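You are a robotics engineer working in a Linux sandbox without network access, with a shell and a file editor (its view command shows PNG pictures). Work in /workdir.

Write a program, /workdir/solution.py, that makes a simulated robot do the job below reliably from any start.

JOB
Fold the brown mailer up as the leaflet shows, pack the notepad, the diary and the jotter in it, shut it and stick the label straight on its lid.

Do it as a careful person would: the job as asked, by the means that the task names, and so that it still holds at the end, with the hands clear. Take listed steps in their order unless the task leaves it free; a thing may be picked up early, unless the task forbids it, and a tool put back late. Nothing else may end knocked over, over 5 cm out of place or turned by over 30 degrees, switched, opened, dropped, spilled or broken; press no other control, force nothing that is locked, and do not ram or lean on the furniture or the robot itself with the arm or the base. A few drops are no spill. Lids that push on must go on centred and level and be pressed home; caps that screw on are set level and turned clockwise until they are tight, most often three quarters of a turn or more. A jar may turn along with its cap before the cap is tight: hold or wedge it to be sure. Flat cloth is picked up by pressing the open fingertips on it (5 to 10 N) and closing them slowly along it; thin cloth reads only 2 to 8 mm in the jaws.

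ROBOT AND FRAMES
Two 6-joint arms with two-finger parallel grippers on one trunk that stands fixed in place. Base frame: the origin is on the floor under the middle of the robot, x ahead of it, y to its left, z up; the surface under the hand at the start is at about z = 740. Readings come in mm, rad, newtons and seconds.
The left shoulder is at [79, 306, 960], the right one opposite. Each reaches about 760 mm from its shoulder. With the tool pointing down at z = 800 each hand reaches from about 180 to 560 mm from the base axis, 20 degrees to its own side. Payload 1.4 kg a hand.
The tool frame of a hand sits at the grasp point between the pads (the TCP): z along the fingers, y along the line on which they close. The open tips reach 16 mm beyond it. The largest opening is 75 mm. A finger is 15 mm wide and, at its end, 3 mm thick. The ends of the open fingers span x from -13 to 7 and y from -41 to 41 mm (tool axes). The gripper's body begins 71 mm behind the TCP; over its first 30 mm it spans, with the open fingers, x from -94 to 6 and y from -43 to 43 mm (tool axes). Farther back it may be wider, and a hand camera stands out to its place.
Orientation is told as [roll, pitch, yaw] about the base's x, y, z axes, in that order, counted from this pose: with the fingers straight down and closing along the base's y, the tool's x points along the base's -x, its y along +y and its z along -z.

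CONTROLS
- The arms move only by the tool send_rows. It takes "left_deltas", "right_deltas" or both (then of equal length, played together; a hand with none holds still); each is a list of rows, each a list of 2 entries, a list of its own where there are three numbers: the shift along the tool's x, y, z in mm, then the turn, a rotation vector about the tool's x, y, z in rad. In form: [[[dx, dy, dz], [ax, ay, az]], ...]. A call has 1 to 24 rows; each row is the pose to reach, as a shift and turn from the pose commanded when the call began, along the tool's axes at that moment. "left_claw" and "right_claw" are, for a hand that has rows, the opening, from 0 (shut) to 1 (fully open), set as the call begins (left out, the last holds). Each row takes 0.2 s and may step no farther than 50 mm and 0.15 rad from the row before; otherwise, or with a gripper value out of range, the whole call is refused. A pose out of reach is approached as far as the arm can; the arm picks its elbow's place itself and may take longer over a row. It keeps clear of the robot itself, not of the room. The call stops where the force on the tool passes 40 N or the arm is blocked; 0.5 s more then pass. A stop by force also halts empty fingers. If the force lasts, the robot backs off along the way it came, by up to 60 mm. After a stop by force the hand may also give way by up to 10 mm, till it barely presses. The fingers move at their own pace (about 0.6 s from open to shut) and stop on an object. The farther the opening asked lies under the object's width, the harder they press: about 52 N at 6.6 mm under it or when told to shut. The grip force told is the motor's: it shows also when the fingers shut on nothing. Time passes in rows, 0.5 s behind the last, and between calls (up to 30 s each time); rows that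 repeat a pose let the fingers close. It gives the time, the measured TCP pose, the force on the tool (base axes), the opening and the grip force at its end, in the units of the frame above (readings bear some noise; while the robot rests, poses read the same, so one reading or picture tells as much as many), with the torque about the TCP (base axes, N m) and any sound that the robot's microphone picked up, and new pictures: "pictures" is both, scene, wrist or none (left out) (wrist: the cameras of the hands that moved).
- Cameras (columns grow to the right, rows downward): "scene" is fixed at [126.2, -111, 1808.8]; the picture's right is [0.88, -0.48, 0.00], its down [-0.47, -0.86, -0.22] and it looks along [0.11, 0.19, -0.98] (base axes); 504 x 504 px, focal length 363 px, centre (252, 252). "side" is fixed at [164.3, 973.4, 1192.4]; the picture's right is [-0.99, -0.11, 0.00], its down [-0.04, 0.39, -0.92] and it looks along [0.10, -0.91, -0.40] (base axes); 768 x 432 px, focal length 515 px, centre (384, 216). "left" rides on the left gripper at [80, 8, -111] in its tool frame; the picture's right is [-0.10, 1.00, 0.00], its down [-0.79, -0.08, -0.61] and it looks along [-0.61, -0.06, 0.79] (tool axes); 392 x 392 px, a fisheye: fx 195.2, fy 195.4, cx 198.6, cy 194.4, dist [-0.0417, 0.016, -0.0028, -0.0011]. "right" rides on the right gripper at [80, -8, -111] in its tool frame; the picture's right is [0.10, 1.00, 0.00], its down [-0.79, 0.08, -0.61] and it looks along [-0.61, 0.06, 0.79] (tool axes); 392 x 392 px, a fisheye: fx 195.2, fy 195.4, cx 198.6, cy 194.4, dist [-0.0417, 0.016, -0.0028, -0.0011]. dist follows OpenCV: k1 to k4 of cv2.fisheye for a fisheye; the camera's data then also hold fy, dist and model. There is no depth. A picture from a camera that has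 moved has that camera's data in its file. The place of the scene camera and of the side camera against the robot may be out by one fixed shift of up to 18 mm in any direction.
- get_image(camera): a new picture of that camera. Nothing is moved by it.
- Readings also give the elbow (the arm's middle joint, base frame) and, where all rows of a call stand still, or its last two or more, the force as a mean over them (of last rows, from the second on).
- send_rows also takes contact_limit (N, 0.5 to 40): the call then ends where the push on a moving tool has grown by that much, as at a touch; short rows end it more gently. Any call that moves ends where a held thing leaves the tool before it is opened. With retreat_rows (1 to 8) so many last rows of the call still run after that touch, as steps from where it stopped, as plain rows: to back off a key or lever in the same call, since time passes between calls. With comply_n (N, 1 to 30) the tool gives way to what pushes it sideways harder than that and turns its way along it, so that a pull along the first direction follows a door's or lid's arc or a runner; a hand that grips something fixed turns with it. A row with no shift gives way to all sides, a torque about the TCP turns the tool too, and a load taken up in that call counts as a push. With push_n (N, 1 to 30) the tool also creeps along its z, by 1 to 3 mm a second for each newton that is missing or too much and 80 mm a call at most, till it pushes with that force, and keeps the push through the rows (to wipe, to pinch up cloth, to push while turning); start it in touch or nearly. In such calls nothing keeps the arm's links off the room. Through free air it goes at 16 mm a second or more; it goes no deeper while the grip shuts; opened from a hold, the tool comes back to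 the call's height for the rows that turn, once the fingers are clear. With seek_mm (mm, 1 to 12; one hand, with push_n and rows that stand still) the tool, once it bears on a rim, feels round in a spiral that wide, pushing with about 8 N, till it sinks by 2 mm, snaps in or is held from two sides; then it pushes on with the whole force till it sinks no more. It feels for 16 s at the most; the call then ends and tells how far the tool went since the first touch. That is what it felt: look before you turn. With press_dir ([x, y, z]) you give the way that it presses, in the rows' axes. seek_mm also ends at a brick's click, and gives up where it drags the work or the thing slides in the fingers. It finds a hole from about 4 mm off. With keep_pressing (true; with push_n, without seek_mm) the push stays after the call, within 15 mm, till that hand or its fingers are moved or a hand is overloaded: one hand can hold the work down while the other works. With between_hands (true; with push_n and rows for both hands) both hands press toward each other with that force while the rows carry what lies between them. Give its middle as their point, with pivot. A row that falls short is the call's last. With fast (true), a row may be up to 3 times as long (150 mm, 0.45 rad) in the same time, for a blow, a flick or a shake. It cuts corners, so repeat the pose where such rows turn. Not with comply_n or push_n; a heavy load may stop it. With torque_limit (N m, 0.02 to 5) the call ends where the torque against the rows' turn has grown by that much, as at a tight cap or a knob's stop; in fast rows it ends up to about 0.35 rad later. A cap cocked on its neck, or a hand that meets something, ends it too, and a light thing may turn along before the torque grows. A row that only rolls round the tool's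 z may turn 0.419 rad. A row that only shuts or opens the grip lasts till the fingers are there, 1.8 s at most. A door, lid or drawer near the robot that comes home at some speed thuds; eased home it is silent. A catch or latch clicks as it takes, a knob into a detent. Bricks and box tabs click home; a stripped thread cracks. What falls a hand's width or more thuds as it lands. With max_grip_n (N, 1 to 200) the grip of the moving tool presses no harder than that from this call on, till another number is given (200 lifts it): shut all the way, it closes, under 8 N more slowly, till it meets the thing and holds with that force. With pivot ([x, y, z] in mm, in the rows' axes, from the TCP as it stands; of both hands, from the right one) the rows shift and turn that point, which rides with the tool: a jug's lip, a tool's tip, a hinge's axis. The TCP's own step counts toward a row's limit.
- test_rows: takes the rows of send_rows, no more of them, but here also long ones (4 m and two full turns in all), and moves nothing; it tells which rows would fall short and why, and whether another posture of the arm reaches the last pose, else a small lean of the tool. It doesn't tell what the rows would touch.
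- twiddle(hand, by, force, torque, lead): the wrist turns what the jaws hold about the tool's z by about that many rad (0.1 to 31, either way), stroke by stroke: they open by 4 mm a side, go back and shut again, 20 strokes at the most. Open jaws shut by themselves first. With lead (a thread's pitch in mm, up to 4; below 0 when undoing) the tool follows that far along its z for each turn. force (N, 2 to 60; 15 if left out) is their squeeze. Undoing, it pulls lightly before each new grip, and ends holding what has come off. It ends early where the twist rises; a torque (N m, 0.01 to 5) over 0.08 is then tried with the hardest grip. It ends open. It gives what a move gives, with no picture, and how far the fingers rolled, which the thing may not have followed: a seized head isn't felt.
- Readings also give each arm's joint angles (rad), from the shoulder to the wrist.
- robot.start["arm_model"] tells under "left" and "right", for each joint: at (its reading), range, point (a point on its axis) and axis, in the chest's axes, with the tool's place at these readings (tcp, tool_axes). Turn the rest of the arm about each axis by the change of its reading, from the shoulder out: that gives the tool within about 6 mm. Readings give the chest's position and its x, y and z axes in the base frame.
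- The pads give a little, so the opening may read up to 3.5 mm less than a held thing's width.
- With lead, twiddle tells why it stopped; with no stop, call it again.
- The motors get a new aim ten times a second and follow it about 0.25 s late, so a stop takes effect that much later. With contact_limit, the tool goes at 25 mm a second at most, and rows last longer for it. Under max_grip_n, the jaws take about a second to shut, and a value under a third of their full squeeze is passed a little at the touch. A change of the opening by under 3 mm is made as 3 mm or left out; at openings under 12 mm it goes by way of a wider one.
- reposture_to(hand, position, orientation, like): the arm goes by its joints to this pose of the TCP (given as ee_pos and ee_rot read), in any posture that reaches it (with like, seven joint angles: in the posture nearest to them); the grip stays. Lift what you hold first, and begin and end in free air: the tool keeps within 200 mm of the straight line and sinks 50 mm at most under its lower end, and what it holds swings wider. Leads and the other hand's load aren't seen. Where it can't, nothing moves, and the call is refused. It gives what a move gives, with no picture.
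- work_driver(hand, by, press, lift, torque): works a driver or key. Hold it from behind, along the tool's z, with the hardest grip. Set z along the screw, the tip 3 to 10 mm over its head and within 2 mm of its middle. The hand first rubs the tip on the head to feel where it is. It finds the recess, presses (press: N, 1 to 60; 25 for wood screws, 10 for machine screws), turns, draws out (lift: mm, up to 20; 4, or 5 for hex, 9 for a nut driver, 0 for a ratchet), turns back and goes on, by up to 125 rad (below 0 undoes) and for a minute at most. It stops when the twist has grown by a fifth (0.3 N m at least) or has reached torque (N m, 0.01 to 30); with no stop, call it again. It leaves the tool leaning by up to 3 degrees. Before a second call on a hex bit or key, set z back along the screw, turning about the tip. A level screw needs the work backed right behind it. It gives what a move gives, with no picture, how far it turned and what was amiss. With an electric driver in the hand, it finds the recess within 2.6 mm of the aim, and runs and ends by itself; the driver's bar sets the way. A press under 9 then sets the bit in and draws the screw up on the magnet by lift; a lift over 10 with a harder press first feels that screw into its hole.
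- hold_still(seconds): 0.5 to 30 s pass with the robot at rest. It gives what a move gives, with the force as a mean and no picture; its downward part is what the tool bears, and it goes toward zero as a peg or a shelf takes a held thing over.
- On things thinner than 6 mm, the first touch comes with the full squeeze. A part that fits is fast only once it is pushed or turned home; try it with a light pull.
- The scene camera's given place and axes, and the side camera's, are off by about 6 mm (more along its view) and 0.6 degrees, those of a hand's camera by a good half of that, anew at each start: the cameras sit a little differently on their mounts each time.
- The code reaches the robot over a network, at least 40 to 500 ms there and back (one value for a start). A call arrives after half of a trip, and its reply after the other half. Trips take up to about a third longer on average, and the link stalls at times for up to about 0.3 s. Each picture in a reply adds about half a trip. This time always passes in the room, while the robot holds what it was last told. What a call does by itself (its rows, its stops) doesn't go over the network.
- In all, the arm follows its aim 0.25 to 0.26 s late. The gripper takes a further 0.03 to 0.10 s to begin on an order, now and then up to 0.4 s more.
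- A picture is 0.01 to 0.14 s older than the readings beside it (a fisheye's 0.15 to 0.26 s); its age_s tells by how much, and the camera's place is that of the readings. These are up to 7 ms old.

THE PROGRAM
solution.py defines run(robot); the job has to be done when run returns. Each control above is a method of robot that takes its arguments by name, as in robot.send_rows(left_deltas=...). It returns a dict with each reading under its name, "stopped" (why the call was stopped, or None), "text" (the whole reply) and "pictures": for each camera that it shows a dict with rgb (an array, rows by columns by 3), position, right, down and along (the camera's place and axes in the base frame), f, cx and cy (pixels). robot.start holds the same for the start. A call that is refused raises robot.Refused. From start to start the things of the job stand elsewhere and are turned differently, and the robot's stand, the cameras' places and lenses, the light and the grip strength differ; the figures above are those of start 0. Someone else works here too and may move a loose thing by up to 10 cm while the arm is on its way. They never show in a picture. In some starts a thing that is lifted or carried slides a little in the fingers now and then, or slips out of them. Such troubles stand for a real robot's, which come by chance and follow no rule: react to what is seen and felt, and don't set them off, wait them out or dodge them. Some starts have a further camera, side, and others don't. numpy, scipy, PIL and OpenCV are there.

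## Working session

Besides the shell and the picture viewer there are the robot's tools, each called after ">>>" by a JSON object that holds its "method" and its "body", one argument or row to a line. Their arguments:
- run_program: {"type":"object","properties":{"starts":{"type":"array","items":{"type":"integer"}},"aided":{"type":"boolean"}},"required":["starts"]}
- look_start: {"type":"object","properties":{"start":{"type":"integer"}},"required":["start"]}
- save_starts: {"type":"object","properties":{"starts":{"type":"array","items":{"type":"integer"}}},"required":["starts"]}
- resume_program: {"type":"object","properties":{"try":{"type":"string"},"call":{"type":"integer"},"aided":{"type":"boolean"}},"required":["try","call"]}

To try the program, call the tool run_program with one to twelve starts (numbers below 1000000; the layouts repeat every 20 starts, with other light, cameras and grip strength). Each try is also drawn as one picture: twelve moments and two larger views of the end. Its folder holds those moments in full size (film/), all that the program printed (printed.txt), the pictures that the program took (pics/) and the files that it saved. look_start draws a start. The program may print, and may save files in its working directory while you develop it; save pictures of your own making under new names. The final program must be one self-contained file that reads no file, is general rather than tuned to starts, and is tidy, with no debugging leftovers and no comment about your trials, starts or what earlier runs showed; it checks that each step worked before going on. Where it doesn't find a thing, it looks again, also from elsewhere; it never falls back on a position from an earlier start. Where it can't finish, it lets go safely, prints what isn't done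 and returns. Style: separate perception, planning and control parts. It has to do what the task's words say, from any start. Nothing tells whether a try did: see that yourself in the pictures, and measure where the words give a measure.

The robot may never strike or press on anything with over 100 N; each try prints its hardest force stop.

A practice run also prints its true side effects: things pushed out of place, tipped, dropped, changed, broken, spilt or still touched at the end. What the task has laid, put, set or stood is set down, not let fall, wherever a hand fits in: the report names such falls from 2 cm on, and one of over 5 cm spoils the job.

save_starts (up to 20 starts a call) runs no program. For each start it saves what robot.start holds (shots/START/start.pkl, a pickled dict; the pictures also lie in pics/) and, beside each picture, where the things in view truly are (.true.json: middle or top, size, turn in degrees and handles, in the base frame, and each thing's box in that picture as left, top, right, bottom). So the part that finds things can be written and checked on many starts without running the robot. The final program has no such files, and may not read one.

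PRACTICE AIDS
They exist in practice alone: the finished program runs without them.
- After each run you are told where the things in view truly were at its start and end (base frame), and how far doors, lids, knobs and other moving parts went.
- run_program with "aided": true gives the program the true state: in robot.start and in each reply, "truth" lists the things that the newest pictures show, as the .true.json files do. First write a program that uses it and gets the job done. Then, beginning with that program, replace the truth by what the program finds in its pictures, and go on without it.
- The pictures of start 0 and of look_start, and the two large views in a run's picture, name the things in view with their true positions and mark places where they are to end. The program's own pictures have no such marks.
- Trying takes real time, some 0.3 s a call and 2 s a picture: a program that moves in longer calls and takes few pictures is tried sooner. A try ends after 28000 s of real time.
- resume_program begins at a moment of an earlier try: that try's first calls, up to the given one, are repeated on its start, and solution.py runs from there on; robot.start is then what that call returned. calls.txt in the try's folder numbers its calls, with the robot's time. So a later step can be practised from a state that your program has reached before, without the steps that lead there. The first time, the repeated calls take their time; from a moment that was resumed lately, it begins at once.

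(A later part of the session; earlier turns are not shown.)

```bash
cd /workdir && ./ov 142 14
```

```text
## 142_start34
 BLOCKED the right hand falls short catch_front_wall/raise_front_wall
 [159] fold_ear/fold_ears: left hand out of reach, approached as far as the arm can: row 3 (row 3: the arm would meet the robot's body; short by 13.0 mm and 0.0 rad) | st
 BLOCKED stopped in row 4 (left hand): the force on the tool passed its limit a fold_ear/fold_ears
Trying again: the left back ear crease does not stay folded.
Trying again: the left back ear crease does not stay folded.
EXC Failed the left back ear crease does not stay folded [('fold_ears', 1646)]
## 142_start36
 [412] swing_lid_down/shut: stopped in row 8 (right hand): the held thing left the tool; the commanded pose is now the measured one
 [426] rect sight (-1.4,0.5,-0.9) drop 1.42 ('true', ([-3., 1., 0.]))
 [459] rect sight (0.9,-0.4,-0.4) drop 1.42 ('true', ([ 0., -1., 0.]))
 hold 50 30 -1 station [424. -2.] 0 label [ 382. -450.] 27
 left way 0
 [489] rect align (-0.3,-3.9,0.0) drop 0.80 ('true', ([ 2., -2., 2.]))
 left way 0
 [524] rect inspect (-0.9,-0.5,-1.1) drop 0.99 ('true', ([-1., -0., -1.]))
== done @524 cpu 55
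 label (([ 1., -20., 59.]), (-0.1), 2)
## 142_start37
 [417] swing_lid_down/shut: stopped in row 17 (right hand): the held thing left the tool; the commanded pose is now the measured one
 [431] rect sight (-1.4,-6.0,35.0) drop 1.39 ('true', ([-3., -5., 0.]))
 hold 50 0 1 station [351. 10.] -3 label [ 415. -223.] -7
 left way 0
 [469] rect align (-9.1,4.7,0.3) drop 0.91 ('true', ([-7., 5., -2.]))
 left way 0
 [504] rect inspect (1.8,-2.2,0.2) drop 0.94 ('true', ([ 2., -2., -1.]))
== done @504 cpu 51
 label (([ 4., -22., 59.]), (0.7), 2)
## 142_start39
 [129] overfold_front_wall/raise_front_wall: stopped in row 8 (right hand): the force on the tool passed its limit at 40 N (the readings are from after the stop); the com
 [311] fetch jotter [328. 136.] -0 moved 462 err -118,-452,-89
 BLOCKED the jotter is not between the fingers fetch/pack
 [333] packed jotter False (([ 39., 647., 8.]), 5, 0)
 [342] fetch jotter [ 338. -205.] -6 moved 341 err -108,-793,85
 [345] slide_one jotter [448. 591.] 90 moved 803 err 2,3,1
 [453] rect sight (-2.8,-0.7,-2.6) drop 1.30 ('true', ([-1., -0., 0.]))
 [482] rect sight (-2.6,-0.8,-2.5) drop 1.31 ('true', ([-1., -0., 0.]))
 hold 50 30 -1 station [424. -17.] -1 label [ 331. -305.] 19
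 left way 0
 [508] rect align (8.9,2.1,0.5) drop 0.84 ('true', ([6., 3., 2.]))
 left way 0
 [543] rect inspect (-5.5,-0.9,0.2) drop 0.99 ('true', ([-7., -3., -1.]))
== done @543 cpu 57
## 142_start41
 [437] swing_lid_down/shut: stopped in row 16 (right hand): the held thing left the tool; the commanded pose is now the measured one
 [451] rect sight (-2.6,-0.5,0.2) drop 1.45 ('true', ([-1., -1., 0.]))
 hold 50 0 1 station [357. -4.] 1 label [ 438. -435.] -21
 left way 0
 [505] rect align (-4.8,5.7,0.6) drop 0.95 ('true', ([-3., 7., -1.]))
 left way 0
 [540] rect inspect (1.2,-3.9,-0.6) drop 0.96 ('true', ([ 2., -3., -1.]))
== done @540 cpu 54
 label (([ 4., -23., 59.]), (-1.2), 2)
## 142_start43
 [408] rect sight (-0.9,-1.6,-1.5) drop 1.30 ('true', ([-2., 0., 0.]))
 [415] rect sight (-0.9,-1.8,1.3) drop 1.32 ('true', ([-2., 0., 0.]))
 [422] rect sight (-0.7,-1.9,1.4) drop 1.29 ('true', ([-2., 0., 0.]))
 [429] rect sight (-1.1,-2.0,1.6) drop 1.32 ('true', ([-2., 0., 0.]))
Trying again: the label is out of reach.
 [443] rect sight (-0.4,-2.2,1.6) drop 1.32 ('true', ([-2., 0., 0.]))
 [450] rect sight (-0.4,-1.7,1.9) drop 1.30 ('true', ([-2., 0., 0.]))
 [457] rect sight (-0.2,-1.3,-1.1) drop 1.28 ('true', ([-2., 0., 0.]))
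 [464] rect sight (-0.4,-0.6,-1.0) drop 1.31 ('true', ([-2., 0., 0.]))
Trying again: the label is out of reach.
 [478] rect sight (0.1,-0.8,-1.4) drop 1.29 ('true', ([-2., 0., 0.]))
 [485] rect sight (0.1,-0.7,-1.4) drop 1.29 ('true', ([-2., 0., 0.]))
 [492] rect sight (-0.1,-0.1,-1.3) drop 1.29 ('true', ([-2., 0., 0.]))
 [499] rect sight (0.3,-0.1,-1.4) drop 1.30 ('true', ([-2., 0., 0.]))
## 142_start44
 [55] slide_one diary [586. 285.] 38 moved 150 err -1,1,1
 [83] slide_one jotter [473. 548.] 4 moved 10 err -1,-0,-1
 [429] swing_lid_down/shut: stopped in row 9 (right hand): the held thing left the tool; the commanded pose is now the measured one
 [443] rect sight (-3.8,-2.3,-1.4) drop 1.17 ('true', ([-2., 0., 0.]))
 hold 50 0 1 station [349. -11.] 1 label [ 554. -241.] -19
 left way 0
 [488] rect align (-5.7,6.7,-0.2) drop 0.96 ('true', ([-2., 6., -1.]))
 left way 0
 [523] rect inspect (4.0,-3.7,0.1) drop 0.79 ('true', ([ 5., -5., -1.]))
== done @523 cpu 55
 label (([ 7., -25., 59.]), (1.2), 2)
## 142_start45
 [389] swing_lid_down/shut: stopped in row 15 (right hand): the held thing left the tool; the commanded pose is now the measured one
 [403] rect sight (0.2,-3.6,2.8) drop 1.25 ('true', ([ 0., -2., 0.]))
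 hold 50 -30 1 station [355. -1.] 1 label [ 290. -291.] -24
 left way 0
 [426] rect align (-2.9,6.5,0.5) drop 0.83 ('true', ([-1., 8., 0.]))
 left way 0
 [461] rect inspect (0.2,-1.2,-1.1) drop 0.99 ('true', ([-1., -1., -1.]))
== done @461 cpu 46
 label (([ 1., -21., 59.]), (-0.5), 2)
## 142_start46
Trying again: not found: jotter.
Trying again: not found: jotter.
EXC Failed not found: jotter [('survey', 1558)]
## 142_start47
 [416] swing_lid_down/shut: stopped in row 9 (right hand): the held thing left the tool; the commanded pose is now the measured one
 [430] rect sight (-0.6,-0.5,0.0) drop 1.37 ('true', ([ 1., -1., 0.]))
 [460] rect sight (-3.1,0.6,0.2) drop 1.36 ('true', ([-1., 0., 0.]))
 hold 50 30 -1 station [432. -7.] 0 label [ 360. -337.] 33
 left way 0
 [487] rect align (9.7,-0.2,-1.6) drop 0.83 ('true', ([1., 0., 3.]))
 left way 0
 [522] rect inspect (-7.7,0.9,0.7) drop 0.99 ('true', ([-10., -1., -1.]))
== done @522 cpu 56
 label (([ -8., -21., 59.]), (-0.4), 2)
## 142_start48
 [433] rect sight (-2.3,-2.3,-4.2) drop 1.51 ('true', ([ 0., -1., 0.]))
 hold 50 0 1 station [359. -9.] 1 label [ 559. -350.] -4
 left way 0
 [490] rect align (-3.5,2.8,-0.0) drop 0.93 ('true', ([-1., 4., -1.]))
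 left way 0
 [525] rect inspect (3.6,-1.8,0.4) drop 0.99 ('true', ([ 3., -3., -1.]))
== done @525 cpu 52
 label (([ 5., -23., 59.]), (0.8), 2)
## 142_start50
 [157] overfold_front_wall/raise_front_wall: stopped in row 5 (right hand): the force on the tool passed its limit at 40 N (the readings are from after the stop); the com
Trying again: the right wall does not click into the floor.
 BLOCKED the right hand falls short press/hold
Trying again: the right hand falls short.
 BLOCKED the right hand falls short click_home/lock_side
EXC Blocked the right hand falls short [('fold_right_wall', 1664), ('lock_side', 1946), ('click_home', 1954)]
```

```bash
cd /workdir; wc -l src/*; cat full.py; cat harness.py
```

```text
   193 src/a_geometry.py
   150 src/b_arm.py
   204 src/c_vision.py
   303 src/d_scene.py
   269 src/e_planning.py
   199 src/f_control.py
   273 src/g_worker.py
   391 src/h_folder.py
   132 src/i_packer.py
   121 src/j_lid.py
   131 src/k_label.py
    47 src/l_run.py
  2413 total
import sys; sys.path.insert(0,'/workdir'); from harness import *
@guard
def run(robot):
    job=setup(robot)
    flow(job); label(job,'end')
import sys,pickle,glob,cv2,os,time,inspect,traceback,numpy as np
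import lib
from lib import *
L,R=HANDS
class Job:
    def __init__(s,robot): s.rig=Rig(robot); s.scene=Scene(s.rig); s.offset=Pose(); s.tf={}; s.tb=None
    def __call__(s,W): return W(s.rig,s.scene)
class Rec:
    """dev wrapper: counts calls, logs, keeps pictures with truth"""
    def __init__(s,robot,n=0):
        s.rb=robot; s.start=robot.start; s.Refused=robot.Refused; s.n=n; s.T=[]; s.job=None; s.tag=''
    def _do(s,name,kw):
        if s.job is not None and name not in('get_image','test_rows'): dump(s.job,f'ck/{s.n}.pkl')
        r=getattr(s.rb,name)(**kw); s.n+=1; s.last=r
        for c,p in (r.get('pictures') or {}).items():
            cv2.imwrite(f'pics/p{s.n:03d}{s.tag}_{c}.png',p['rgb'][...,::-1])
            pickle.dump(dict(pic=p,truth=r.get('truth'),box=s.job.scene.box,folds=dict(s.job.scene.folds),where=stack()),open(f'pics/p{s.n:03d}_{c}.pkl','wb'))
        if r.get('pictures'): s.T+=r.get('truth') or []
        if name=='send_rows':
            ex=[l for l in r['text'].split('\n') if l and not l.startswith(('time_s','left_','right_','chest','stops so far')) and 'allow a turn' not in l]
            if ex: print(f'   [{s.n}] {"/".join(stack()[:2])}:',' | '.join(ex)[:170])
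        return r
    def __getattr__(s,name): return lambda **kw:s._do(name,kw)
SKIP={'persist','move','grip','<lambda>','repeat','fold','attempt','_send','_do','picture','look','<listcomp>','send','stack','run','go','locate','_locate','flow','<genexpr>','<module>','w','snap','see'}
def stack(): return [f.function for f in inspect.stack(0) if f.function not in SKIP and f.filename.endswith(('lib.py','solution.py'))]
def dump(job,f):
    os.makedirs('ck',exist_ok=True); rec=job.rig.robot; job.rig.robot=None; pickle.dump((rec.n,job),open(f,'wb')); job.rig.robot=rec
J=[]
def setup(robot,resume=None):
    sys.stdout=open('log.txt','w',buffering=1); np.set_printoptions(precision=0,suppress=True,linewidth=200); os.makedirs('pics',exist_ok=True)
    if resume:
        f=f'ck/{resume[1]}' if isinstance(resume[1],int) else f'ck_{resume[1]}'
        n,job=pickle.load(open(glob.glob(f'/workdir/runs/{resume[0]}*/{f}.pkl')[0],'rb')); rec=Rec(robot,n); job.rig.robot=rec
        for a in job.rig.arms.values(): a.__dict__.setdefault('adrift',False)
        [job.scene.__dict__.setdefault(*x) for x in (('packed',0),('labelled',False))]
        print('resumed at',n,'off',round(np.linalg.norm(np.array(robot.start['left_ee_pos'])-job.rig['left'].reading.p),1))
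    else:
        rec=Rec(robot); job=Job(rec)
    rec.job=job; J[:]=[job]
    return job
def guard(f):
    def run(robot):
        try: f(robot)
        except Exception as e:
            tb=traceback.extract_tb(e.__traceback__); print('EXC',type(e).__name__,str(e)[:160],[(t.name,t.lineno) for t in tb if t.name not in SKIP][-4:])
            if J:
                try: show(J[0],'at exc'); see(J[0],'exc',('side','scene','left','right'))
                except Exception as e2: print(e2)
        print('END')
    return run
def flow(job,first=0,last=99):
    for i,(name,W,step,creases) in enumerate(STEPS):
        if first<=i<=last:
            print(f'== {i} {step.__name__} @{job.rig.robot.n}'); dump(job,f'ck_{i}.pkl'); persist(job(W),step,creases)
            if i==0: align(job); S=Stations(job.scene); print('  stations',S.raising.p[:2],S.folding.p[:2],S.rolling.p[:2],S.packing.p[:2])
    dump(job,f'ck_{min(last+1,len(STEPS))}.pkl'); print(f'== done @{job.rig.robot.n} cpu {time.process_time():.0f}')
def show(job,tag='',hands=HANDS):
    o=[]; box=job.scene.box or Pose()
    for h in hands:
        a=job.rig[h]; B=box.inv(); t=B(a.tip(a.aim.point))
        o.append(f"{h[0]} {t} e{t-B(a.aim.place)} F{box.R.T@a.force} w{a.width:.0f}")
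    print(f' [{job.rig.robot.n}] {tag}',' | '.join(o).replace('.','').replace('  ',' ').replace('[ ','['))
SH={'front wall':'front','back wall':'back','lid':'lid'}
for h in HANDS:
    for a,b in (('front ear','front ear'),('back ear','back ear'),('outer wall','outer'),('wall top','top'),('inner wall','inner'),('lid wing','wing')): SH[f'{h} {a}']=f'{h} {b}'
def tfolds(truth): return {SH.get(t['name'][13:],'tuck' if 'now' in t else None):t['now'] for t in truth or [] if 'now' in t}
def ab(n): return n if ' ' not in n else n[0].upper()+''.join(w[0] for w in n.split()[1:])
def brief(f): return ' '.join(f"{ab(n)}={a:.0f}" for n,a in sorted(f.items()))
CEN={'back':(88,0),'front':(-87.7,0),'lid':(174.2,0),'tuck':(257,0),'floor':(0,0)}
for h,s in SIDE.items():
    for n,c in (('back ear',(86.7,131)),('front ear',(-86.7,131)),('inner',(0,201.5)),('wing',(175.6,118.5)),('outer',(0,137.4)),('top',(0,169.8))): CEN[f'{h} {n}']=(c[0],s*c[1])
def tstate(T,box,folds):
    seen=tfolds(T); miss=[n for n in CREASES if n not in seen]; obs={}
    for t in T:
        if 'now' in t: obs[SH.get(t['name'][13:],'tuck')]=t
        if t['name']=='brown mailer': obs['floor']=t
    def st(x): return Pose(box.p+x[:3],rot(x[3:6]*.01)@box.R),dict(seen,**{n:folds.get(n,0)+a for n,a in zip(miss,x[6:])})
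    def res(x):
        B,f=st(x); P=panel_poses(f); r=[x[6:]*.01,x[:6]*1e-4]
        for n,t in obs.items():
            r.append((B@P[n])((*CEN[n],1.5))-t['centre']-vec(0,0,.5))
            if n!='floor': r.append(50*((B@P[n]).R@vec(*PANELS[n][2],0)-t['axis']))
        return np.concatenate(r)
    return st(least_squares(res,np.zeros(6+len(miss))).x)
def truth(job,T):
    """true box (model frame, as locate gives it), tilt, roll, folds seen"""
    B,f=tstate(T,job.offset.inv()@job.scene.box,job.tf); B=job.offset@B; v=B.R[:,1]; yaw=np.degrees(np.arctan2(-v[0],v[1]))
    u=rz(-yaw)@B.R[:,0]; tilt=np.degrees(np.arctan2(-u[2],u[0]))
    return on_table(*(B((59,0,1.5))[:2]-rz(yaw)[:2,0]*(59+1.5*np.sin(np.radians(tilt)))),yaw),tilt,np.degrees(np.arcsin(v[2])),f,tfolds(T)
def report(job,T,tag):
    if not tfolds(T): return print('  ',tag,'no truth')
    B,tilt,roll,f,seen=truth(job,T); sc=job.scene; e=B.inv()@sc.box
    ch={n:a for n,a in seen.items() if abs(a-job.tf.get(n,0))>2.5}; job.tf={**job.tf,**seen}
    err={n:sc.folds[n] for n,a in seen.items() if abs(sc.folds[n]-a)>6}
    if abs(sc.folds['tilt']-tilt)>3: err['tilt']=sc.folds['tilt']
    print(f'  [{job.rig.robot.n}] {tag} ({B.p[0]:.0f},{B.p[1]:.0f},{B.yaw:.0f})'+(f' tilt{tilt:.0f}' if abs(tilt)>2 else '')+(f' roll{roll:.0f}' if abs(roll)>2 else ''),brief(ch),
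          (f'ERR({e.p[0]:.0f},{e.p[1]:.0f},{e.yaw:.0f})' if np.linalg.norm(e.p)>2.5 or abs(e.yaw)>1.2 else ''),('THINKS '+brief(err)) if err and tag.startswith('loc') else '',f'm{sc.match:.2f}' if getattr(sc,'match',1)<.33 else '')
def see(job,tag,cams=('side','scene')):
    rec=job.rig.robot; rec.tag='_'+tag; rec.T=[]
    for c in cams:
        if c in job.rig.gains: rec.get_image(camera=c)
    rec.tag=''; report(job,rec.T,tag); return {t['name']:t for t in rec.T}
_loc=Scene.locate
def _locate(sc,*a,**k):
    rec=sc.rig.robot; rec.T=[]; _loc(sc,*a,**k)
    if rec.T: report(rec.job,rec.T,'loc '+(stack()+[''])[0])
Scene.locate=_locate
def align(job):
    rec=job.rig.robot; T=rec.T[-60:]
    if not T: return
    B,_=tstate(T,job.scene.box,{}); job.offset=job.scene.box@on_table(*B.p[:2],B.yaw).inv(); N={t['name']:t for t in rec.T}
    print('  offset',(job.offset(B.p)-B.p)[:2],round(job.offset.yaw,1),'errs',[thing(job,N,n,p) for n,p in {**job.scene.books,'label':job.scene.label}.items()])
def thing(job,N,n,p):
    if n not in N: return '?'
    t=N[n]; d=p.p-job.offset(t['centre']); return f"{d[0]:.0f},{d[1]:.0f},{wrap(p.yaw-t['yaw']-job.offset.yaw-90*(n=='label'),180):.0f}"
_sight=Packer.sight
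def sight(w,book,*a):
    rec=w.rig.robot; rec.T=[]; before=w.scene.books[book]; r=_sight(w,book,*a); p=w.scene.books[book]
    print(f'  [{rec.n}] {stack()[0]} {book} {p.p[:2]} {p.yaw:.0f} moved {np.linalg.norm(p.p-before.p):.0f} err',thing(rec.job,{t['name']:t for t in rec.T},book,p)); return r
Packer.sight=sight
_pk=Packer.lies_packed
def packed(w,book,layer):
    rec=w.rig.robot; rec.T=[]; r=_pk(w,book,layer); N={t['name']:t for t in rec.T}; t=N.get(book)
    print(f'  [{rec.n}] packed {book}',r,t and (w.box.inv()(rec.job.offset(t['centre'])),round(wrap(t['yaw']-w.box.yaw-90,180)),t['tilt'])); return r
Packer.lies_packed=packed
def label(job,tag,cams=('scene','side','left')):
    t=see(job,tag,cams).get('label'); B=job.scene.box
    print('     label',t and (B.inv()(job.offset(t['centre'])),round(t['yaw']+90-B.yaw,1),t.get('tilt')))
_fr=lib.fit_label
def fr(P,pose):
    r=_fr(P,pose); e=pose.inv()@r[0]; print(f'  [{J[0].rig.robot.n}] rect {stack()[0]} ({e.p[0]:.1f},{e.p[1]:.1f},{e.yaw:.1f}) drop {r[1]:.2f}',*[('true',pose.inv()(J[0].offset(t['centre']))) for t in (J[0].rig.robot.T[-40:])[::-1] if t['name']=='label'][:1]) if J else 0; return r
lib.fit_label=fr
_pl=Labeller.prepare
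def pl(w):
    h=_pl(w); s=w.box; print('   hold',h.tilt,h.swing,h.flip,'station',s.p[:2],round(s.yaw),'label',w.scene.label.p[:2],round(w.scene.label.yaw)) if J else 0; return h
Labeller.prepare=pl
_lw=Labeller.left_way
def lw(w,ways):
    ways=list(ways); r=_lw(w,ways); print('   left way',[x is r for x in ways].index(True)) if J else 0; return r
Labeller.left_way=lw
WATCH={}   # function name -> cameras to look with after each move
_mv=Rig._send
def send(rig,plan,claws,options,*a):
    st=stack()
    try: _mv(rig,plan,claws,options,*a)
    finally:
        hit=[n for n in st if n in WATCH]
        if hit:
            show(rig.robot.job,st[0])
            if WATCH[hit[0]]: see(rig.robot.job,st[0],WATCH[hit[0]])
Rig._send=send

def _binit(e,*a):
    Exception.__init__(e,*a)
    if J: print('   BLOCKED',str(a[0])[:70],'/'.join([n for n in stack() if n not in('_binit','commands','route')][:2]))
Blocked.__init__=_binit
def allf(job,tag,cams=('scene','side','right','left')):
    see(job,tag,cams); print('     ALL',' '.join(f"{ab(n)}={a:.1f}" for n,a in sorted(tfolds(job.rig.robot.T).items())))
```

```bash
cd /workdir; cat src/h_folder.py
```

```text
SPLAYED_EAR = -41.0     # the angle to which the table bends the front ears back when their wall is overfolded


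class BoxFolder(Worker):
    """Folds the flat blank up into an open box.

    A crease keeps only about half of the angle that it is bent by, so the panels are overfolded, and one hand
    holds the box while the other works.
    """

    def place_blank(self, tolerances=((10, 4), (10, 4), (12, 5), (16, 7), (20, 10))):
        """Drag the blank until it stands where its walls are raised, closely if that can be had."""
        stations = Stations(self.scene)
        for tolerance in tolerances:
            if self.stands_at(stations.raising, *tolerance):
                return
            self.drag(stations.route(self.box), (np.clip(350 - self.box.p[0], 0, 40), 145, CARD))
        raise Failed("the blank does not slide into place")

    def keep_in_place(self):
        self.place_blank([(30, 12)] * 3)

    def raise_back_wall(self):
        def attempt():
            self.fold("left wing", 9, LEFT, lambda: self.pry_wing(LEFT), {"left wing": 12}, tries=5)
            self.swing_lid_up(LEFT)

        self.fold("back", 32, LEFT, attempt, {"back": 45, "left wing": 14, "lid": 0})

    def raise_front_wall(self):
        def attempt():
            self.keep_in_place()
            self.tip_back(LEFT)
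            self.folds["tilt"] = self.folds["back"] - 2
            self.scene.locate()
            self.catch_front_wall(RIGHT)
            self.bend_front_wall(RIGHT, Stations(self.scene).folding)

        self.fold("front", 40, RIGHT, attempt, {"front": 52, "tilt": 0})
        self.folds.update({f"{hand} front ear": SPLAYED_EAR for hand in HANDS})
        self.fold("front", 74, LEFT, lambda: self.overfold_front_wall(LEFT), {"front": 85}, tries=2)

    def fold_ears(self):
        def attempt():
            if hand == LEFT:
                self.hold_down(RIGHT)
            else:
                self.hold_front_wall(LEFT)
            self.fold_ear(hand, wall)

        for hand in HANDS:
            for wall in ("front", "back"):
                self.fold(f"{hand} {wall} ear", 60, hand, attempt, {f"{hand} {wall} ear": 88, wall: self.folds[wall]})

    def fold_right_wall(self):
        if "right outer" not in self.scene.locked:
            self.fold("right outer", 25, RIGHT, lambda: self.raise_side(RIGHT), {"right outer": 40, "back": self.folds["back"]})
            self.hold_floor(RIGHT)
            if self.pinches(LEFT):
                self.let_go(LEFT)
            self.travel(LEFT, self.aim(LEFT, (-30, 180, 170), (-45, 10, 40)))
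            self.scene.locate({"back": self.folds["back"]})
            self.repeat("the lid is not caught", LEFT, lambda: self.take_lid(LEFT),
                        lambda: self.pinches(LEFT) and self.folds["back"] > 78, {"back": 88, "lid": 2})
            self.steady_lid(LEFT)
            self.lift_off([RIGHT], 120)
            self.rig.move({RIGHT: [self.aim(RIGHT, place, (0, 10, 42)) for place in ((-25, 200, 150), (-15, 228, 95))]})
            self.scene.locate({"right outer": self.folds["right outer"]})
            self.steady_lid(LEFT)
            self.rig.move({RIGHT: self.aim(RIGHT, (-12, 218, 64), (0, 10, 42))})
            self.lock_side(RIGHT, self.folds["right outer"], 5)
            self.release_lid(LEFT)
        self.scene.locate({"back": 85, "left wing": 0})

    def fold_left_wall(self):
        stations = Stations(self.scene)
        self.hold_side_wall(RIGHT)
        if "left outer" not in self.scene.locked:
            self.under_flap(LEFT, stations.rolling)
            self.lock_side(LEFT, 30, 0)
            self.let_go(LEFT, 30, 80)
            self.scene.locate({"back": 90})
        self.carry(RIGHT, stations.packing)
        walls = {f"{hand} {crease}": angle for hand in HANDS for crease, angle in LOCKED_SIDE.items()}
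        watched = [name for name in walls if name.endswith(("outer", "inner"))]
        self.scene.locate({name: walls[name] for name in watched})
        if min(self.folds[name] for name in watched) < 80:
            raise Failed("a side wall has sprung open")
        self.scene.lock({"front": 90.0, "back": 90.0, **walls})

    # ---- Back wall -----------------------------------------------------------

    def pry_wing(self, hand):
        """Lift the lid's wing off the table by the friction of one fingertip pushed against its edge."""
        rig, holder, turn = self.rig, OTHER[hand], (0, 5, 15)
        radius, preload, out, up = 48.5, 9.0, vec(0, 1, 0), vec(0, 0, 1)
        self.keep_in_place()
        held = (0, 10, 20) + vec(0, 1, 1) * np.interp(self.box.p[1], (40, 130), (0, 12))
        rig.move({holder: self.aim(holder, (165, 50, 50), held),
                  hand: self.aim(hand, (180, 160, 50), turn, point=OUTER_PAD)}, claws={hand: FULL_OPENING, holder: 0}, rest=1)
        self.hold(holder, (165, 50, CARD), held, 22)
        self.scene.locate()
        self.touch({hand: self.aim(hand, (180, 152, 0), turn, point=OUTER_PAD)})
        start = self.here(hand)
        start[1] = 144
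        rig.move(self.braced(hand, [self.aim(hand, start, turn, -push * out - 3.5 * up, OUTER_PAD) for push in (5, 5, preload)]),
                 speed=10, rest=1)
        crease, aims = self.here(hand) - radius * out, []
        for rise in np.r_[0, 0, np.cumsum(np.minimum(np.linspace(0.8, 5, 40), 3.0))][:25]:
            _, radial, tangent = rx(min(np.degrees(rise / radius), 55)).T
            aims.append(self.aim(hand, crease + radius * radial, turn,
                                 -preload * radial + 2 * min(rise / 6, 1) * tangent, OUTER_PAD))
        rig.move(self.braced(hand, aims))
        away = self.aim(hand, crease + (radius + 18) * radial, turn, point=OUTER_PAD)
        rig.move(self.braced(hand, [aims[-1].relaxed(), away]), speed=100)
        self.lift_off([holder], 60)

    def on_lid(self, hand, angle, radius, v, turn, moment=0.0, gap=1.5, point=TIP, roll=False):
        """A fingertip on the lid's outer face while the back wall stands at this angle; the hand may roll with it."""
        radial, _, tangent = ry(-angle).T
        aim = self.aim(hand, vec(59, v, CARD / 2) + radius * radial - gap * tangent, turn, moment / radius * tangent, point)
        aim.R = aim.R @ rz(roll * SIDE[hand] * min(angle, 90))
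        return aim

    def swing_lid_up(self, hand):
        """Slip a finger under the raised wing and on under the lid, and swing lid and back wall up together."""
        rig, holder, flat, held = self.rig, OTHER[hand], (0, 0, 60), (-90, 22, 25)
        self.keep_in_place()
        spot = max(-42, 295 - self.box.p[0]), 0
        rig.move({hand: self.aim(hand, (185, 165, 40), flat, point=OUTER_PAD), holder: self.aim(holder, (*spot, 50), held)},
                 claws={hand: FULL_OPENING, holder: 0})
        self.hold(holder, (*spot, CARD), held, 22)
        rig.move({hand: [self.aim(hand, place, flat, point=OUTER_PAD) for place in ((185, 160, 6), (185, 135, 5))]}, speed=50)
        rig.move(self.braced(hand, [self.aim(hand, (185, v, 5), flat, force, OUTER_PAD) for v, force in (
            (115, (0, -2, 1)), (98, (0, -2.5, 1.5)), (82, (0, -2.5, 1.5)))]), speed=30, rest=1)
        rig.move(self.braced(hand, [
            self.on_lid(hand, angle, radius, v, flat, moment, point=OUTER_PAD, roll=True) for angle, radius, moment, v in (
                (8, 125, 250, 82), (15, 123, 400, 82), (30, 120, 420, 82), (45, 118, 420, 82), (60, 116, 420, 82),
                (75, 116, 420, 82), (90, 116, 400, 82), (107, 116, 380, 82), (90, 120, 200, 82), (70, 124, 50, 82),
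                (50, 128, 0, 82), (42, 128, 0, 175))]), speed=100, rest=1)
        self.lift_off([holder], 60)

    # ---- Front wall ----------------------------------------------------------

    def wall(self, name, angle, tilt=0.0):
        """The frame in which the front or back wall, at this crease angle, stands upright."""
        return panel_poses({name: angle}, tipped(self.box, tilt))[name] @ panel_poses({name: 90})[name].inv()

    def tip_back(self, hand):
        """Press the raised lid down, so that the floor and the front wall rise off the table."""
        turn = (-90, 25, 35)
        self.rig.move({hand: [self.aim(hand, (60, 200, 160), (-45, 10, 45)), self.aim(hand, (0, 170, 175), turn),
                              self.aim(hand, (10, 60, 175), turn)],
                       OTHER[hand]: self.aim(OTHER[hand], (-50, 260, 170), (-90, 20, 15))})
        self.rig.move({hand: [self.on_lid(hand, angle, 175, 60, turn, gap=-4) for angle in (85, 68, 50, 35, 22)]},
                      speed=120, rest=1)

    def catch_front_wall(self, hand):
        frame, turn = self.wall("front", self.folds["front"], self.folds["tilt"]), (-90, 0, 20)
        self.rig.move({hand: self.aim(hand, (-59, 70, 85), turn, frame=frame)}, claws={hand: 45})
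        self.rig.move({hand: self.aim(hand, (-59, 60, 34), turn, frame=frame)}, speed=80, rest=1)
        self.rig.grip(hand, 0, 8, max_grip_n=30)
        if not self.pinches(hand):
            raise Blocked("the front wall is not caught")

    def bend_front_wall(self, hand, goal):
        """Crease the pinched front wall by pressing the floor back onto the table, and take the blank to the goal."""
        rig, other, turn, tilt = self.rig, OTHER[hand], (-90, 0, 20), self.folds["tilt"]
        rig.move({other: [self.by(other, rig[other].aim, (0, 60, 40)), self.aim(other, (60, 250, 150), (-60, 10, 40))]})
        rig.move({hand: [self.aim(hand, (-59, 60, 34), turn, (0, 0, -7), frame=self.wall("front", 100 * s, tilt * (1 - s)))
                         for s in (0.2, 0.5, 0.8, 1.0)]}, speed=80, rest=1)
        self.scene.locate({"front": 99, "tilt": 0})
        grip = vec(-59, *self.here(hand)[1:])
        rig.move({hand: [self.aim(hand, grip + (0, 0, 2), turn, frame=self.box.toward(goal, s)) for s in (0, 0.5, 1)]
                  + [self.aim(hand, grip, turn, (0, 0, -3), frame=goal)]}, speed=80, rest=1)
        self.scene.box = goal
        self.scene.locate({"front": 90})
        rig.move({hand: self.aim(hand, grip, turn, (0, 0, -2), frame=self.wall("front", 60))})
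        self.let_go(hand)

    def hold_down(self, hand):
        """Keep a fingertip pressed on the floor, clear of the front wall's swing."""
        turn = (-90, 0, 42)
        if not self.rig[hand].aim.force.any():
            self.travel(hand, self.aim(hand, (-10, 80, 100), turn), claws={hand: 0})
            self.rig.move({hand: self.aim(hand, (25, 55, 50), turn)})
            self.hold(hand, (25, 55, CARD), turn, 22)

    def overfold_front_wall(self, hand):
        """Press the front wall nearly flat, so that it springs back to upright; the other hand stays on the floor."""
        rig = self.rig

        def on(angle, moment=0.0, gap=2.0, turn=(0, 0, 25)):
            backward, _, tangent = ry(angle).T
            radius = np.interp(angle, (110, 145), (40, 46))
            return self.aim(hand, vec(-59, 24, CARD / 2) - radius * backward - gap * tangent, turn,
                            moment / radius * (tangent + np.interp(angle, (115, 145), (0.3, 0.18)) * backward))

        under = (-85, 25, 25)
        self.hold_down(OTHER[hand])
        rig.move({hand: self.aim(hand, (-80, 130, 150), (-45, 10, 25))}, claws={hand: 0})
        for _ in range(3):
            rig.move({hand: [self.aim(hand, place, under) for place in ((-112, 44, 100), (-112, 24, 26))]})
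            rig.move(self.braced(hand, [on(*step) for step in (
                (48, 0, 14, under), (62, 50, 6, under), (80, 180, 5, (-85, 20, 25)), (98, 260, 5, (-60, 10, 25)),
                (115, 320, 5, (-25, 0, 25)), (132, 420, 4))]), speed=80, rest=1)
            rig.move(self.braced(hand, [on(*step) for step in ((145, 750), (157, 1050), (164, 1300))]), speed=80, rest=2)
            slipped = self.here(hand)[0] < -32
            rig.move(self.braced(hand, [on(*step) for step in (
                (160, 600), (145, 400, 3), (125, 250, 5), (105, 80, 10), (90, 0, 25), (90, 0, 45))]), speed=80)
            rig.move({hand: self.aim(hand, (-100, 90, 100), (20, 0, 15))})
            if not slipped:
                break
            self.scene.locate()

    def on_front_wall(self, hand, angle, force=NO_FORCE, rise=0.0, at=(36, 34)):
        return self.aim(hand, (-59, at[0], at[1] + rise), (-90, 0, 42), force, frame=self.wall("front", angle))

    def hold_front_wall(self, hand):
        """Keep the front wall pinched upright; the other hand steadies the floor until it is."""
        other = OTHER[hand]
        if not self.pinches(hand):
            self.hold_down(other)
            self.repeat("the front wall is not caught", hand, lambda: self.take_front_wall(hand),
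                        lambda: self.pinches(hand), {"front": 90})
            self.lift_off([other], 90)
            self.rig.move({other: self.aim(other, (-40, 200, 130), (20, 5, 20))})
            self.scene.locate({"back": self.folds["back"]})

    def take_front_wall(self, hand):
        rig, angle = self.rig, self.folds["front"]
        rig.move({hand: [self.aim(hand, (-40, 130, 130), (-45, 10, 35)), self.on_front_wall(hand, angle, rise=50)]},
                 claws={hand: 30})
        rig.move({hand: self.on_front_wall(hand, angle)}, speed=80, rest=1)
        rig.grip(hand, 0, 7, max_grip_n=45)
        rig.move({hand: [self.on_front_wall(hand, angle, (0, 0, -8)), self.on_front_wall(hand, 90, (0, 0, -8))]}, rest=1)

    # ---- Ears ----------------------------------------------------------------

    def on_ear(self, hand, wall, angle, push=0.0):
        """A fingertip on the outer face of the ear of the front or back wall."""
        s, t = (1 if wall == "back" else -1), np.radians(angle)
        radial, tangent = vec(-s * np.sin(t), np.cos(t), 0), vec(-s * np.cos(t), -np.sin(t), 0)
        lean = self.box.inv() @ self.wall(wall, self.folds[wall] - np.interp(angle, (90, 170), (0, 3.5 + 3.5 * s)))
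        if wall == "back":
            turn = (0, np.interp(angle, (0, 95, 120), (10, 20, 22)), np.interp(angle, (20, 70, 160), (45, 38, 15)))
            gap = np.interp(angle, (0, 90, 150), (6, 2, 6))
        else:
            turn = (50, np.interp(angle, (-40, 0), (0, 5)), np.interp(angle, (-40, 95), (10, 25)))
            gap = 5
        return self.aim(hand, lean(vec(59 * s, 105, 32) + 39 * radial - gap * tangent), turn, push * lean.R @ tangent)

    def fold_ear(self, hand, wall):
        start = 0.0 if wall == "back" else SPLAYED_EAR
        if wall == "back":
            lean = self.box.inv() @ self.wall(wall, self.folds[wall])
            behind = [np.maximum(lean(place), (0, 0, 5.5)) for place in ((80, 144, 76), (78, 144, 40))]
            behind = [self.aim(hand, place, (0, 12, 45)) for place in behind]
            approach = [self.by(hand, behind[0], shift) for shift in ((-10, 45, 110), (0, 36, 36))]
        else:
            behind = [self.on_ear(hand, wall, start - 22)]
            approach = [self.by(hand, behind[0], (0, 0, 70))]
        swing = [self.on_ear(hand, wall, angle, np.interp(angle - start, (0, 30, 100, 170), (0, 1.0, 1.6, 2.2)))
                 for angle in np.linspace(start, 176 if wall == "back" else 160, 9)]
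        self.rig.move({hand: approach}, claws={hand: 0})
        self.rig.move({hand: behind + swing}, speed=100, rest=1)
        back = [self.on_ear(hand, wall, angle) for angle in (145, 125, 105, 85, 65)]
        self.rig.move({hand: back + [self.by(hand, back[-1], (0, 30, 70))]}, speed=100, rest=1)

    # ---- Side walls ----------------------------------------------------------

    def on_side(self, hand, angles, radius, u, turn, moment=0.0, drag=0.0, gap=4.5, point=TIP):
        """A fingertip on the inner wall's outer face, at the angles of the side's three creases."""
        place = vec(u, 108.2, CARD / 2)
        for angle, length in zip(np.cumsum(angles), (58.1, 6.9, radius)):
            _, radial, tangent = rx(angle).T
            place = place + length * radial
        force = moment / (radius + (65 if angles[1] < 10 else 7)) * (tangent + drag * radial)
        return self.aim(hand, place - gap * tangent, turn, force, point)

    def raise_side(self, hand):
        """The other hand lifts the box by its front wall, so that a finger gets under the side flap and swings it up."""
        rig, holder, low = self.rig, OTHER[hand], (0, 8, 37)
        self.hold_front_wall(holder)
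        at = self.here(holder)[1:]
        rig.move({holder: self.on_front_wall(holder, 90, at=at)})
        rig.move({hand: [self.aim(hand, (-30, 240, 130), low), self.aim(hand, (-30, 240, 48), low)],
                  holder: self.on_front_wall(holder, 90, (0, 0, 1), rise=75, at=at)}, speed=120, rest=1)
        rig.move({hand: self.aim(hand, (-30, 196, 46), low)}, speed=80)
        swing = [self.on_side(hand, (angle, 0, 0), 34, u, turn, moment) for angle, u, turn, moment in (
            (30, -28, low, 200), (45, -24, low, 220), (65, -20, (0, 14, 40), 260), (88, -15, (0, 20, 35), 330))]
        rig.move({hand: swing[0], holder: self.on_front_wall(holder, 90, rise=-1, at=at)}, speed=80)
        rig.move({hand: swing[0], holder: self.on_front_wall(holder, 90, (0, 0, -18), at=at)}, rest=1)
        rig.move(self.braced(hand, swing), speed=100, rest=1)
        away = [self.aim(hand, (-22, 235, 85), low), self.aim(hand, (-22, 220, 170), low)]
        rig.move(self.braced(hand, [aim.relaxed() for aim in swing[:0:-1]] + away), rest=1)

    def hold_floor(self, hand):
        turn = (0, 30, 20)
        self.rig.move({hand: [self.aim(hand, (-15, 130, 140), turn), self.aim(hand, (-14, 50, 90), turn)]}, claws={hand: 0})
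        self.hold(hand, (-14, 50, CARD), turn, 18)

    def astride_lid(self, hand, angle, radius, v, opening, force=NO_FORCE):
        """The fork about the lid's side edge, its rear finger at the lid's outer face."""
        aim = self.on_lid(hand, angle, radius, v, (0, 0, 60), point=fingertip(opening), roll=True)
        slant = np.interp(self.box.p[1], (30, 150), (0, 22)) * np.interp(angle, (30, 85), (1, 0))
        return Aim(aim.place, rz(slant) @ aim.R, self.box.R @ force, aim.point)

    def take_lid(self, hand):
        """Pinch the lid from the side and hold the back wall upright by it."""
        rig, start = self.rig, self.folds["back"] - 9
        rig.move({hand: [self.aim(hand, (60, 200, 170), (-30, 0, 50)), self.astride_lid(hand, start, 122, 175, 56)]},
                 claws={hand: 56})
        rig.move({hand: self.astride_lid(hand, start, 120, 80, 56)}, speed=100)
        rig.move(self.braced(hand, [self.astride_lid(hand, angle, 108, 80, 56, push * ry(-angle)[:, 2])
                                    for angle, push in ((start + 12, 0.5), (75, 2), (90, 3))]), speed=100)
        rig.move({hand: [self.astride_lid(hand, 90, 108, 80, opening, (-3, 0, 0)) for opening in (28, 3)]},
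                 claws={hand: 0}, rest=5, max_grip_n=50)
        rig.move({hand: self.astride_lid(hand, 90, 108, 80, 3, (-5, 0, -22))}, rest=1)

    def steady_lid(self, hand):
        """Keep the back wall from leaning outward; that would lift its ear under the side wall's top."""
        lag = self.here(hand)[0] - 56
        if lag > 1.5:
            self.rig.move({hand: self.by(hand, self.rig[hand].aim, (-lag, 0, 0))}, speed=40, rest=1)

    def release_lid(self, hand):
        """Let the lid go, and on the way out bend its raised wing back out of the side flap's way."""
        rig = self.rig
        rig.move({hand: rig[hand].aim.relaxed()}, rest=1)
        rig.grip(hand, 40)
        aim = rig[hand].aim
        rig.move({hand: [self.by(hand, aim, shift) for shift in ((0, 48, 10), (42, 48, 10), (42, 80, 10))]
                  + [self.aim(hand, (60, 190, 150), (-45, 10, 45))]}, speed=100, rest=1)

    def lock_side(self, hand, start, pull):
        """Swing the side flap up, roll its inner wall over the ears and click its tabs into the floor."""
        rig, finger = self.rig, fingertip(-60)
        lean = np.interp(self.box.p[0], (372, 390), (22, 30))
        upright = (0, lean, 0)

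        def on(angles, radius, turn, *push):
            return self.on_side(hand, angles, radius, -12, turn, *push, point=finger)

        rig.move(self.braced(hand, [self.on_side(hand, (start, 0, 0), 42, -12, (0, 10, 42), 60),
                                    self.on_side(hand, (62, 0, 0), 30, -12, (0, 20, 42), 180)], 0.6, pull), speed=80)
        rig.move(self.braced(hand, [on((88, 3, 3), 22, (0, 28, 35), 300, 0, 4.5)], 0.6, pull), claws={hand: 60}, rest=1)
        rig.move(self.braced(hand, [
            on((90, 25, 12), 22, (0, lean, 25), 220, 0.3, 4), on((90, 50, 14), 22, (0, lean, 15), 240, 0.3, 3),
            on((90, 75, 16), 20, (0, lean, 5), 250, 0.4, 2), on((90, 90, 20), 18, upright, 260, 0.4, 1.5),
            self.aim(hand, (-8, 75, 32), upright, (0, 2, -3), finger),
            self.aim(hand, (-8, 76, 25), upright, (0, 2, -2), finger)], 0.6, pull), speed=50, rest=1)
        self.click_home(hand, upright)

    def click_home(self, hand, upright):
        """Squeeze the rolled wall flat, then pull it down in an ever lighter grip until its tabs drop into their slots."""
        rig, clicks = self.rig, self.rig.clicks
        for pull in (25, 29, 32, 32):
            rig.move({hand: self.aim(hand, (-8, 105, 22), upright)}, claws={hand: 0}, rest=5, max_grip_n=200)
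            if self.pinches(hand, 3):
                rig.move({hand: self.aim(hand, self.here(hand), upright, (0, 0, -pull))}, claws={hand: 0})
                for share in (0.56, 0.4, 0.32, 0.24, 0.16):
                    if rig.clicks < clicks + 2:
                        rig.grip(hand, 0, 4, max_grip_n=share * pull)
                rig.move({hand: rig[hand].aim.shifted(0, (0, 0, -10))}, rest=1)
            if rig.clicks > clicks:
                return self.scene.lock({f"{hand} {crease}": angle for crease, angle in LOCKED_SIDE.items()})
            rig.move({hand: rig[hand].aim.relaxed()}, rest=1)
            rig.move({hand: self.aim(hand, (-8, 102, 22), upright)}, claws={hand: 30}, rest=2)
            holder = rig[OTHER[hand]]
            if self.pinches(holder.hand):
                rig.move({holder.hand: self.by(holder.hand, holder.aim, (-3, 0, 0))})
        raise Failed(f"the {hand} wall does not click into the floor")

    def under_flap(self, hand, goal):
        """The other hand tilts the box by its finished wall, so that a finger gets under the flat flap."""
        rig, holder, low, turn = self.rig, OTHER[hand], (0, 10, 45), (0, 25, 0)
        grip = self.here(holder)

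        def held(roll, force=NO_FORCE):
            frame = self.box @ about(vec(0, -110 * SIDE[hand], 0), rx(SIDE[hand] * roll))
            return self.aim(holder, grip, turn, force, frame=frame)

        rig.move({holder: held(0)})
        self.scene.box = goal
        rig.move({holder: [held(0, (0, 0, -2)), held(15, (0, 0, -4))],
                  hand: [self.aim(hand, (-12, 250, 150), low), self.aim(hand, (-12, 245, 50), low)]}, claws={hand: 0}, rest=1)
        rig.move({hand: self.aim(hand, (-12, 198, 46), low)}, speed=80)
        rig.move({hand: self.on_side(hand, (30, 0, 0), 34, -12, low, 200), holder: held(0, (0, 0, -20))}, speed=60, rest=1)
```

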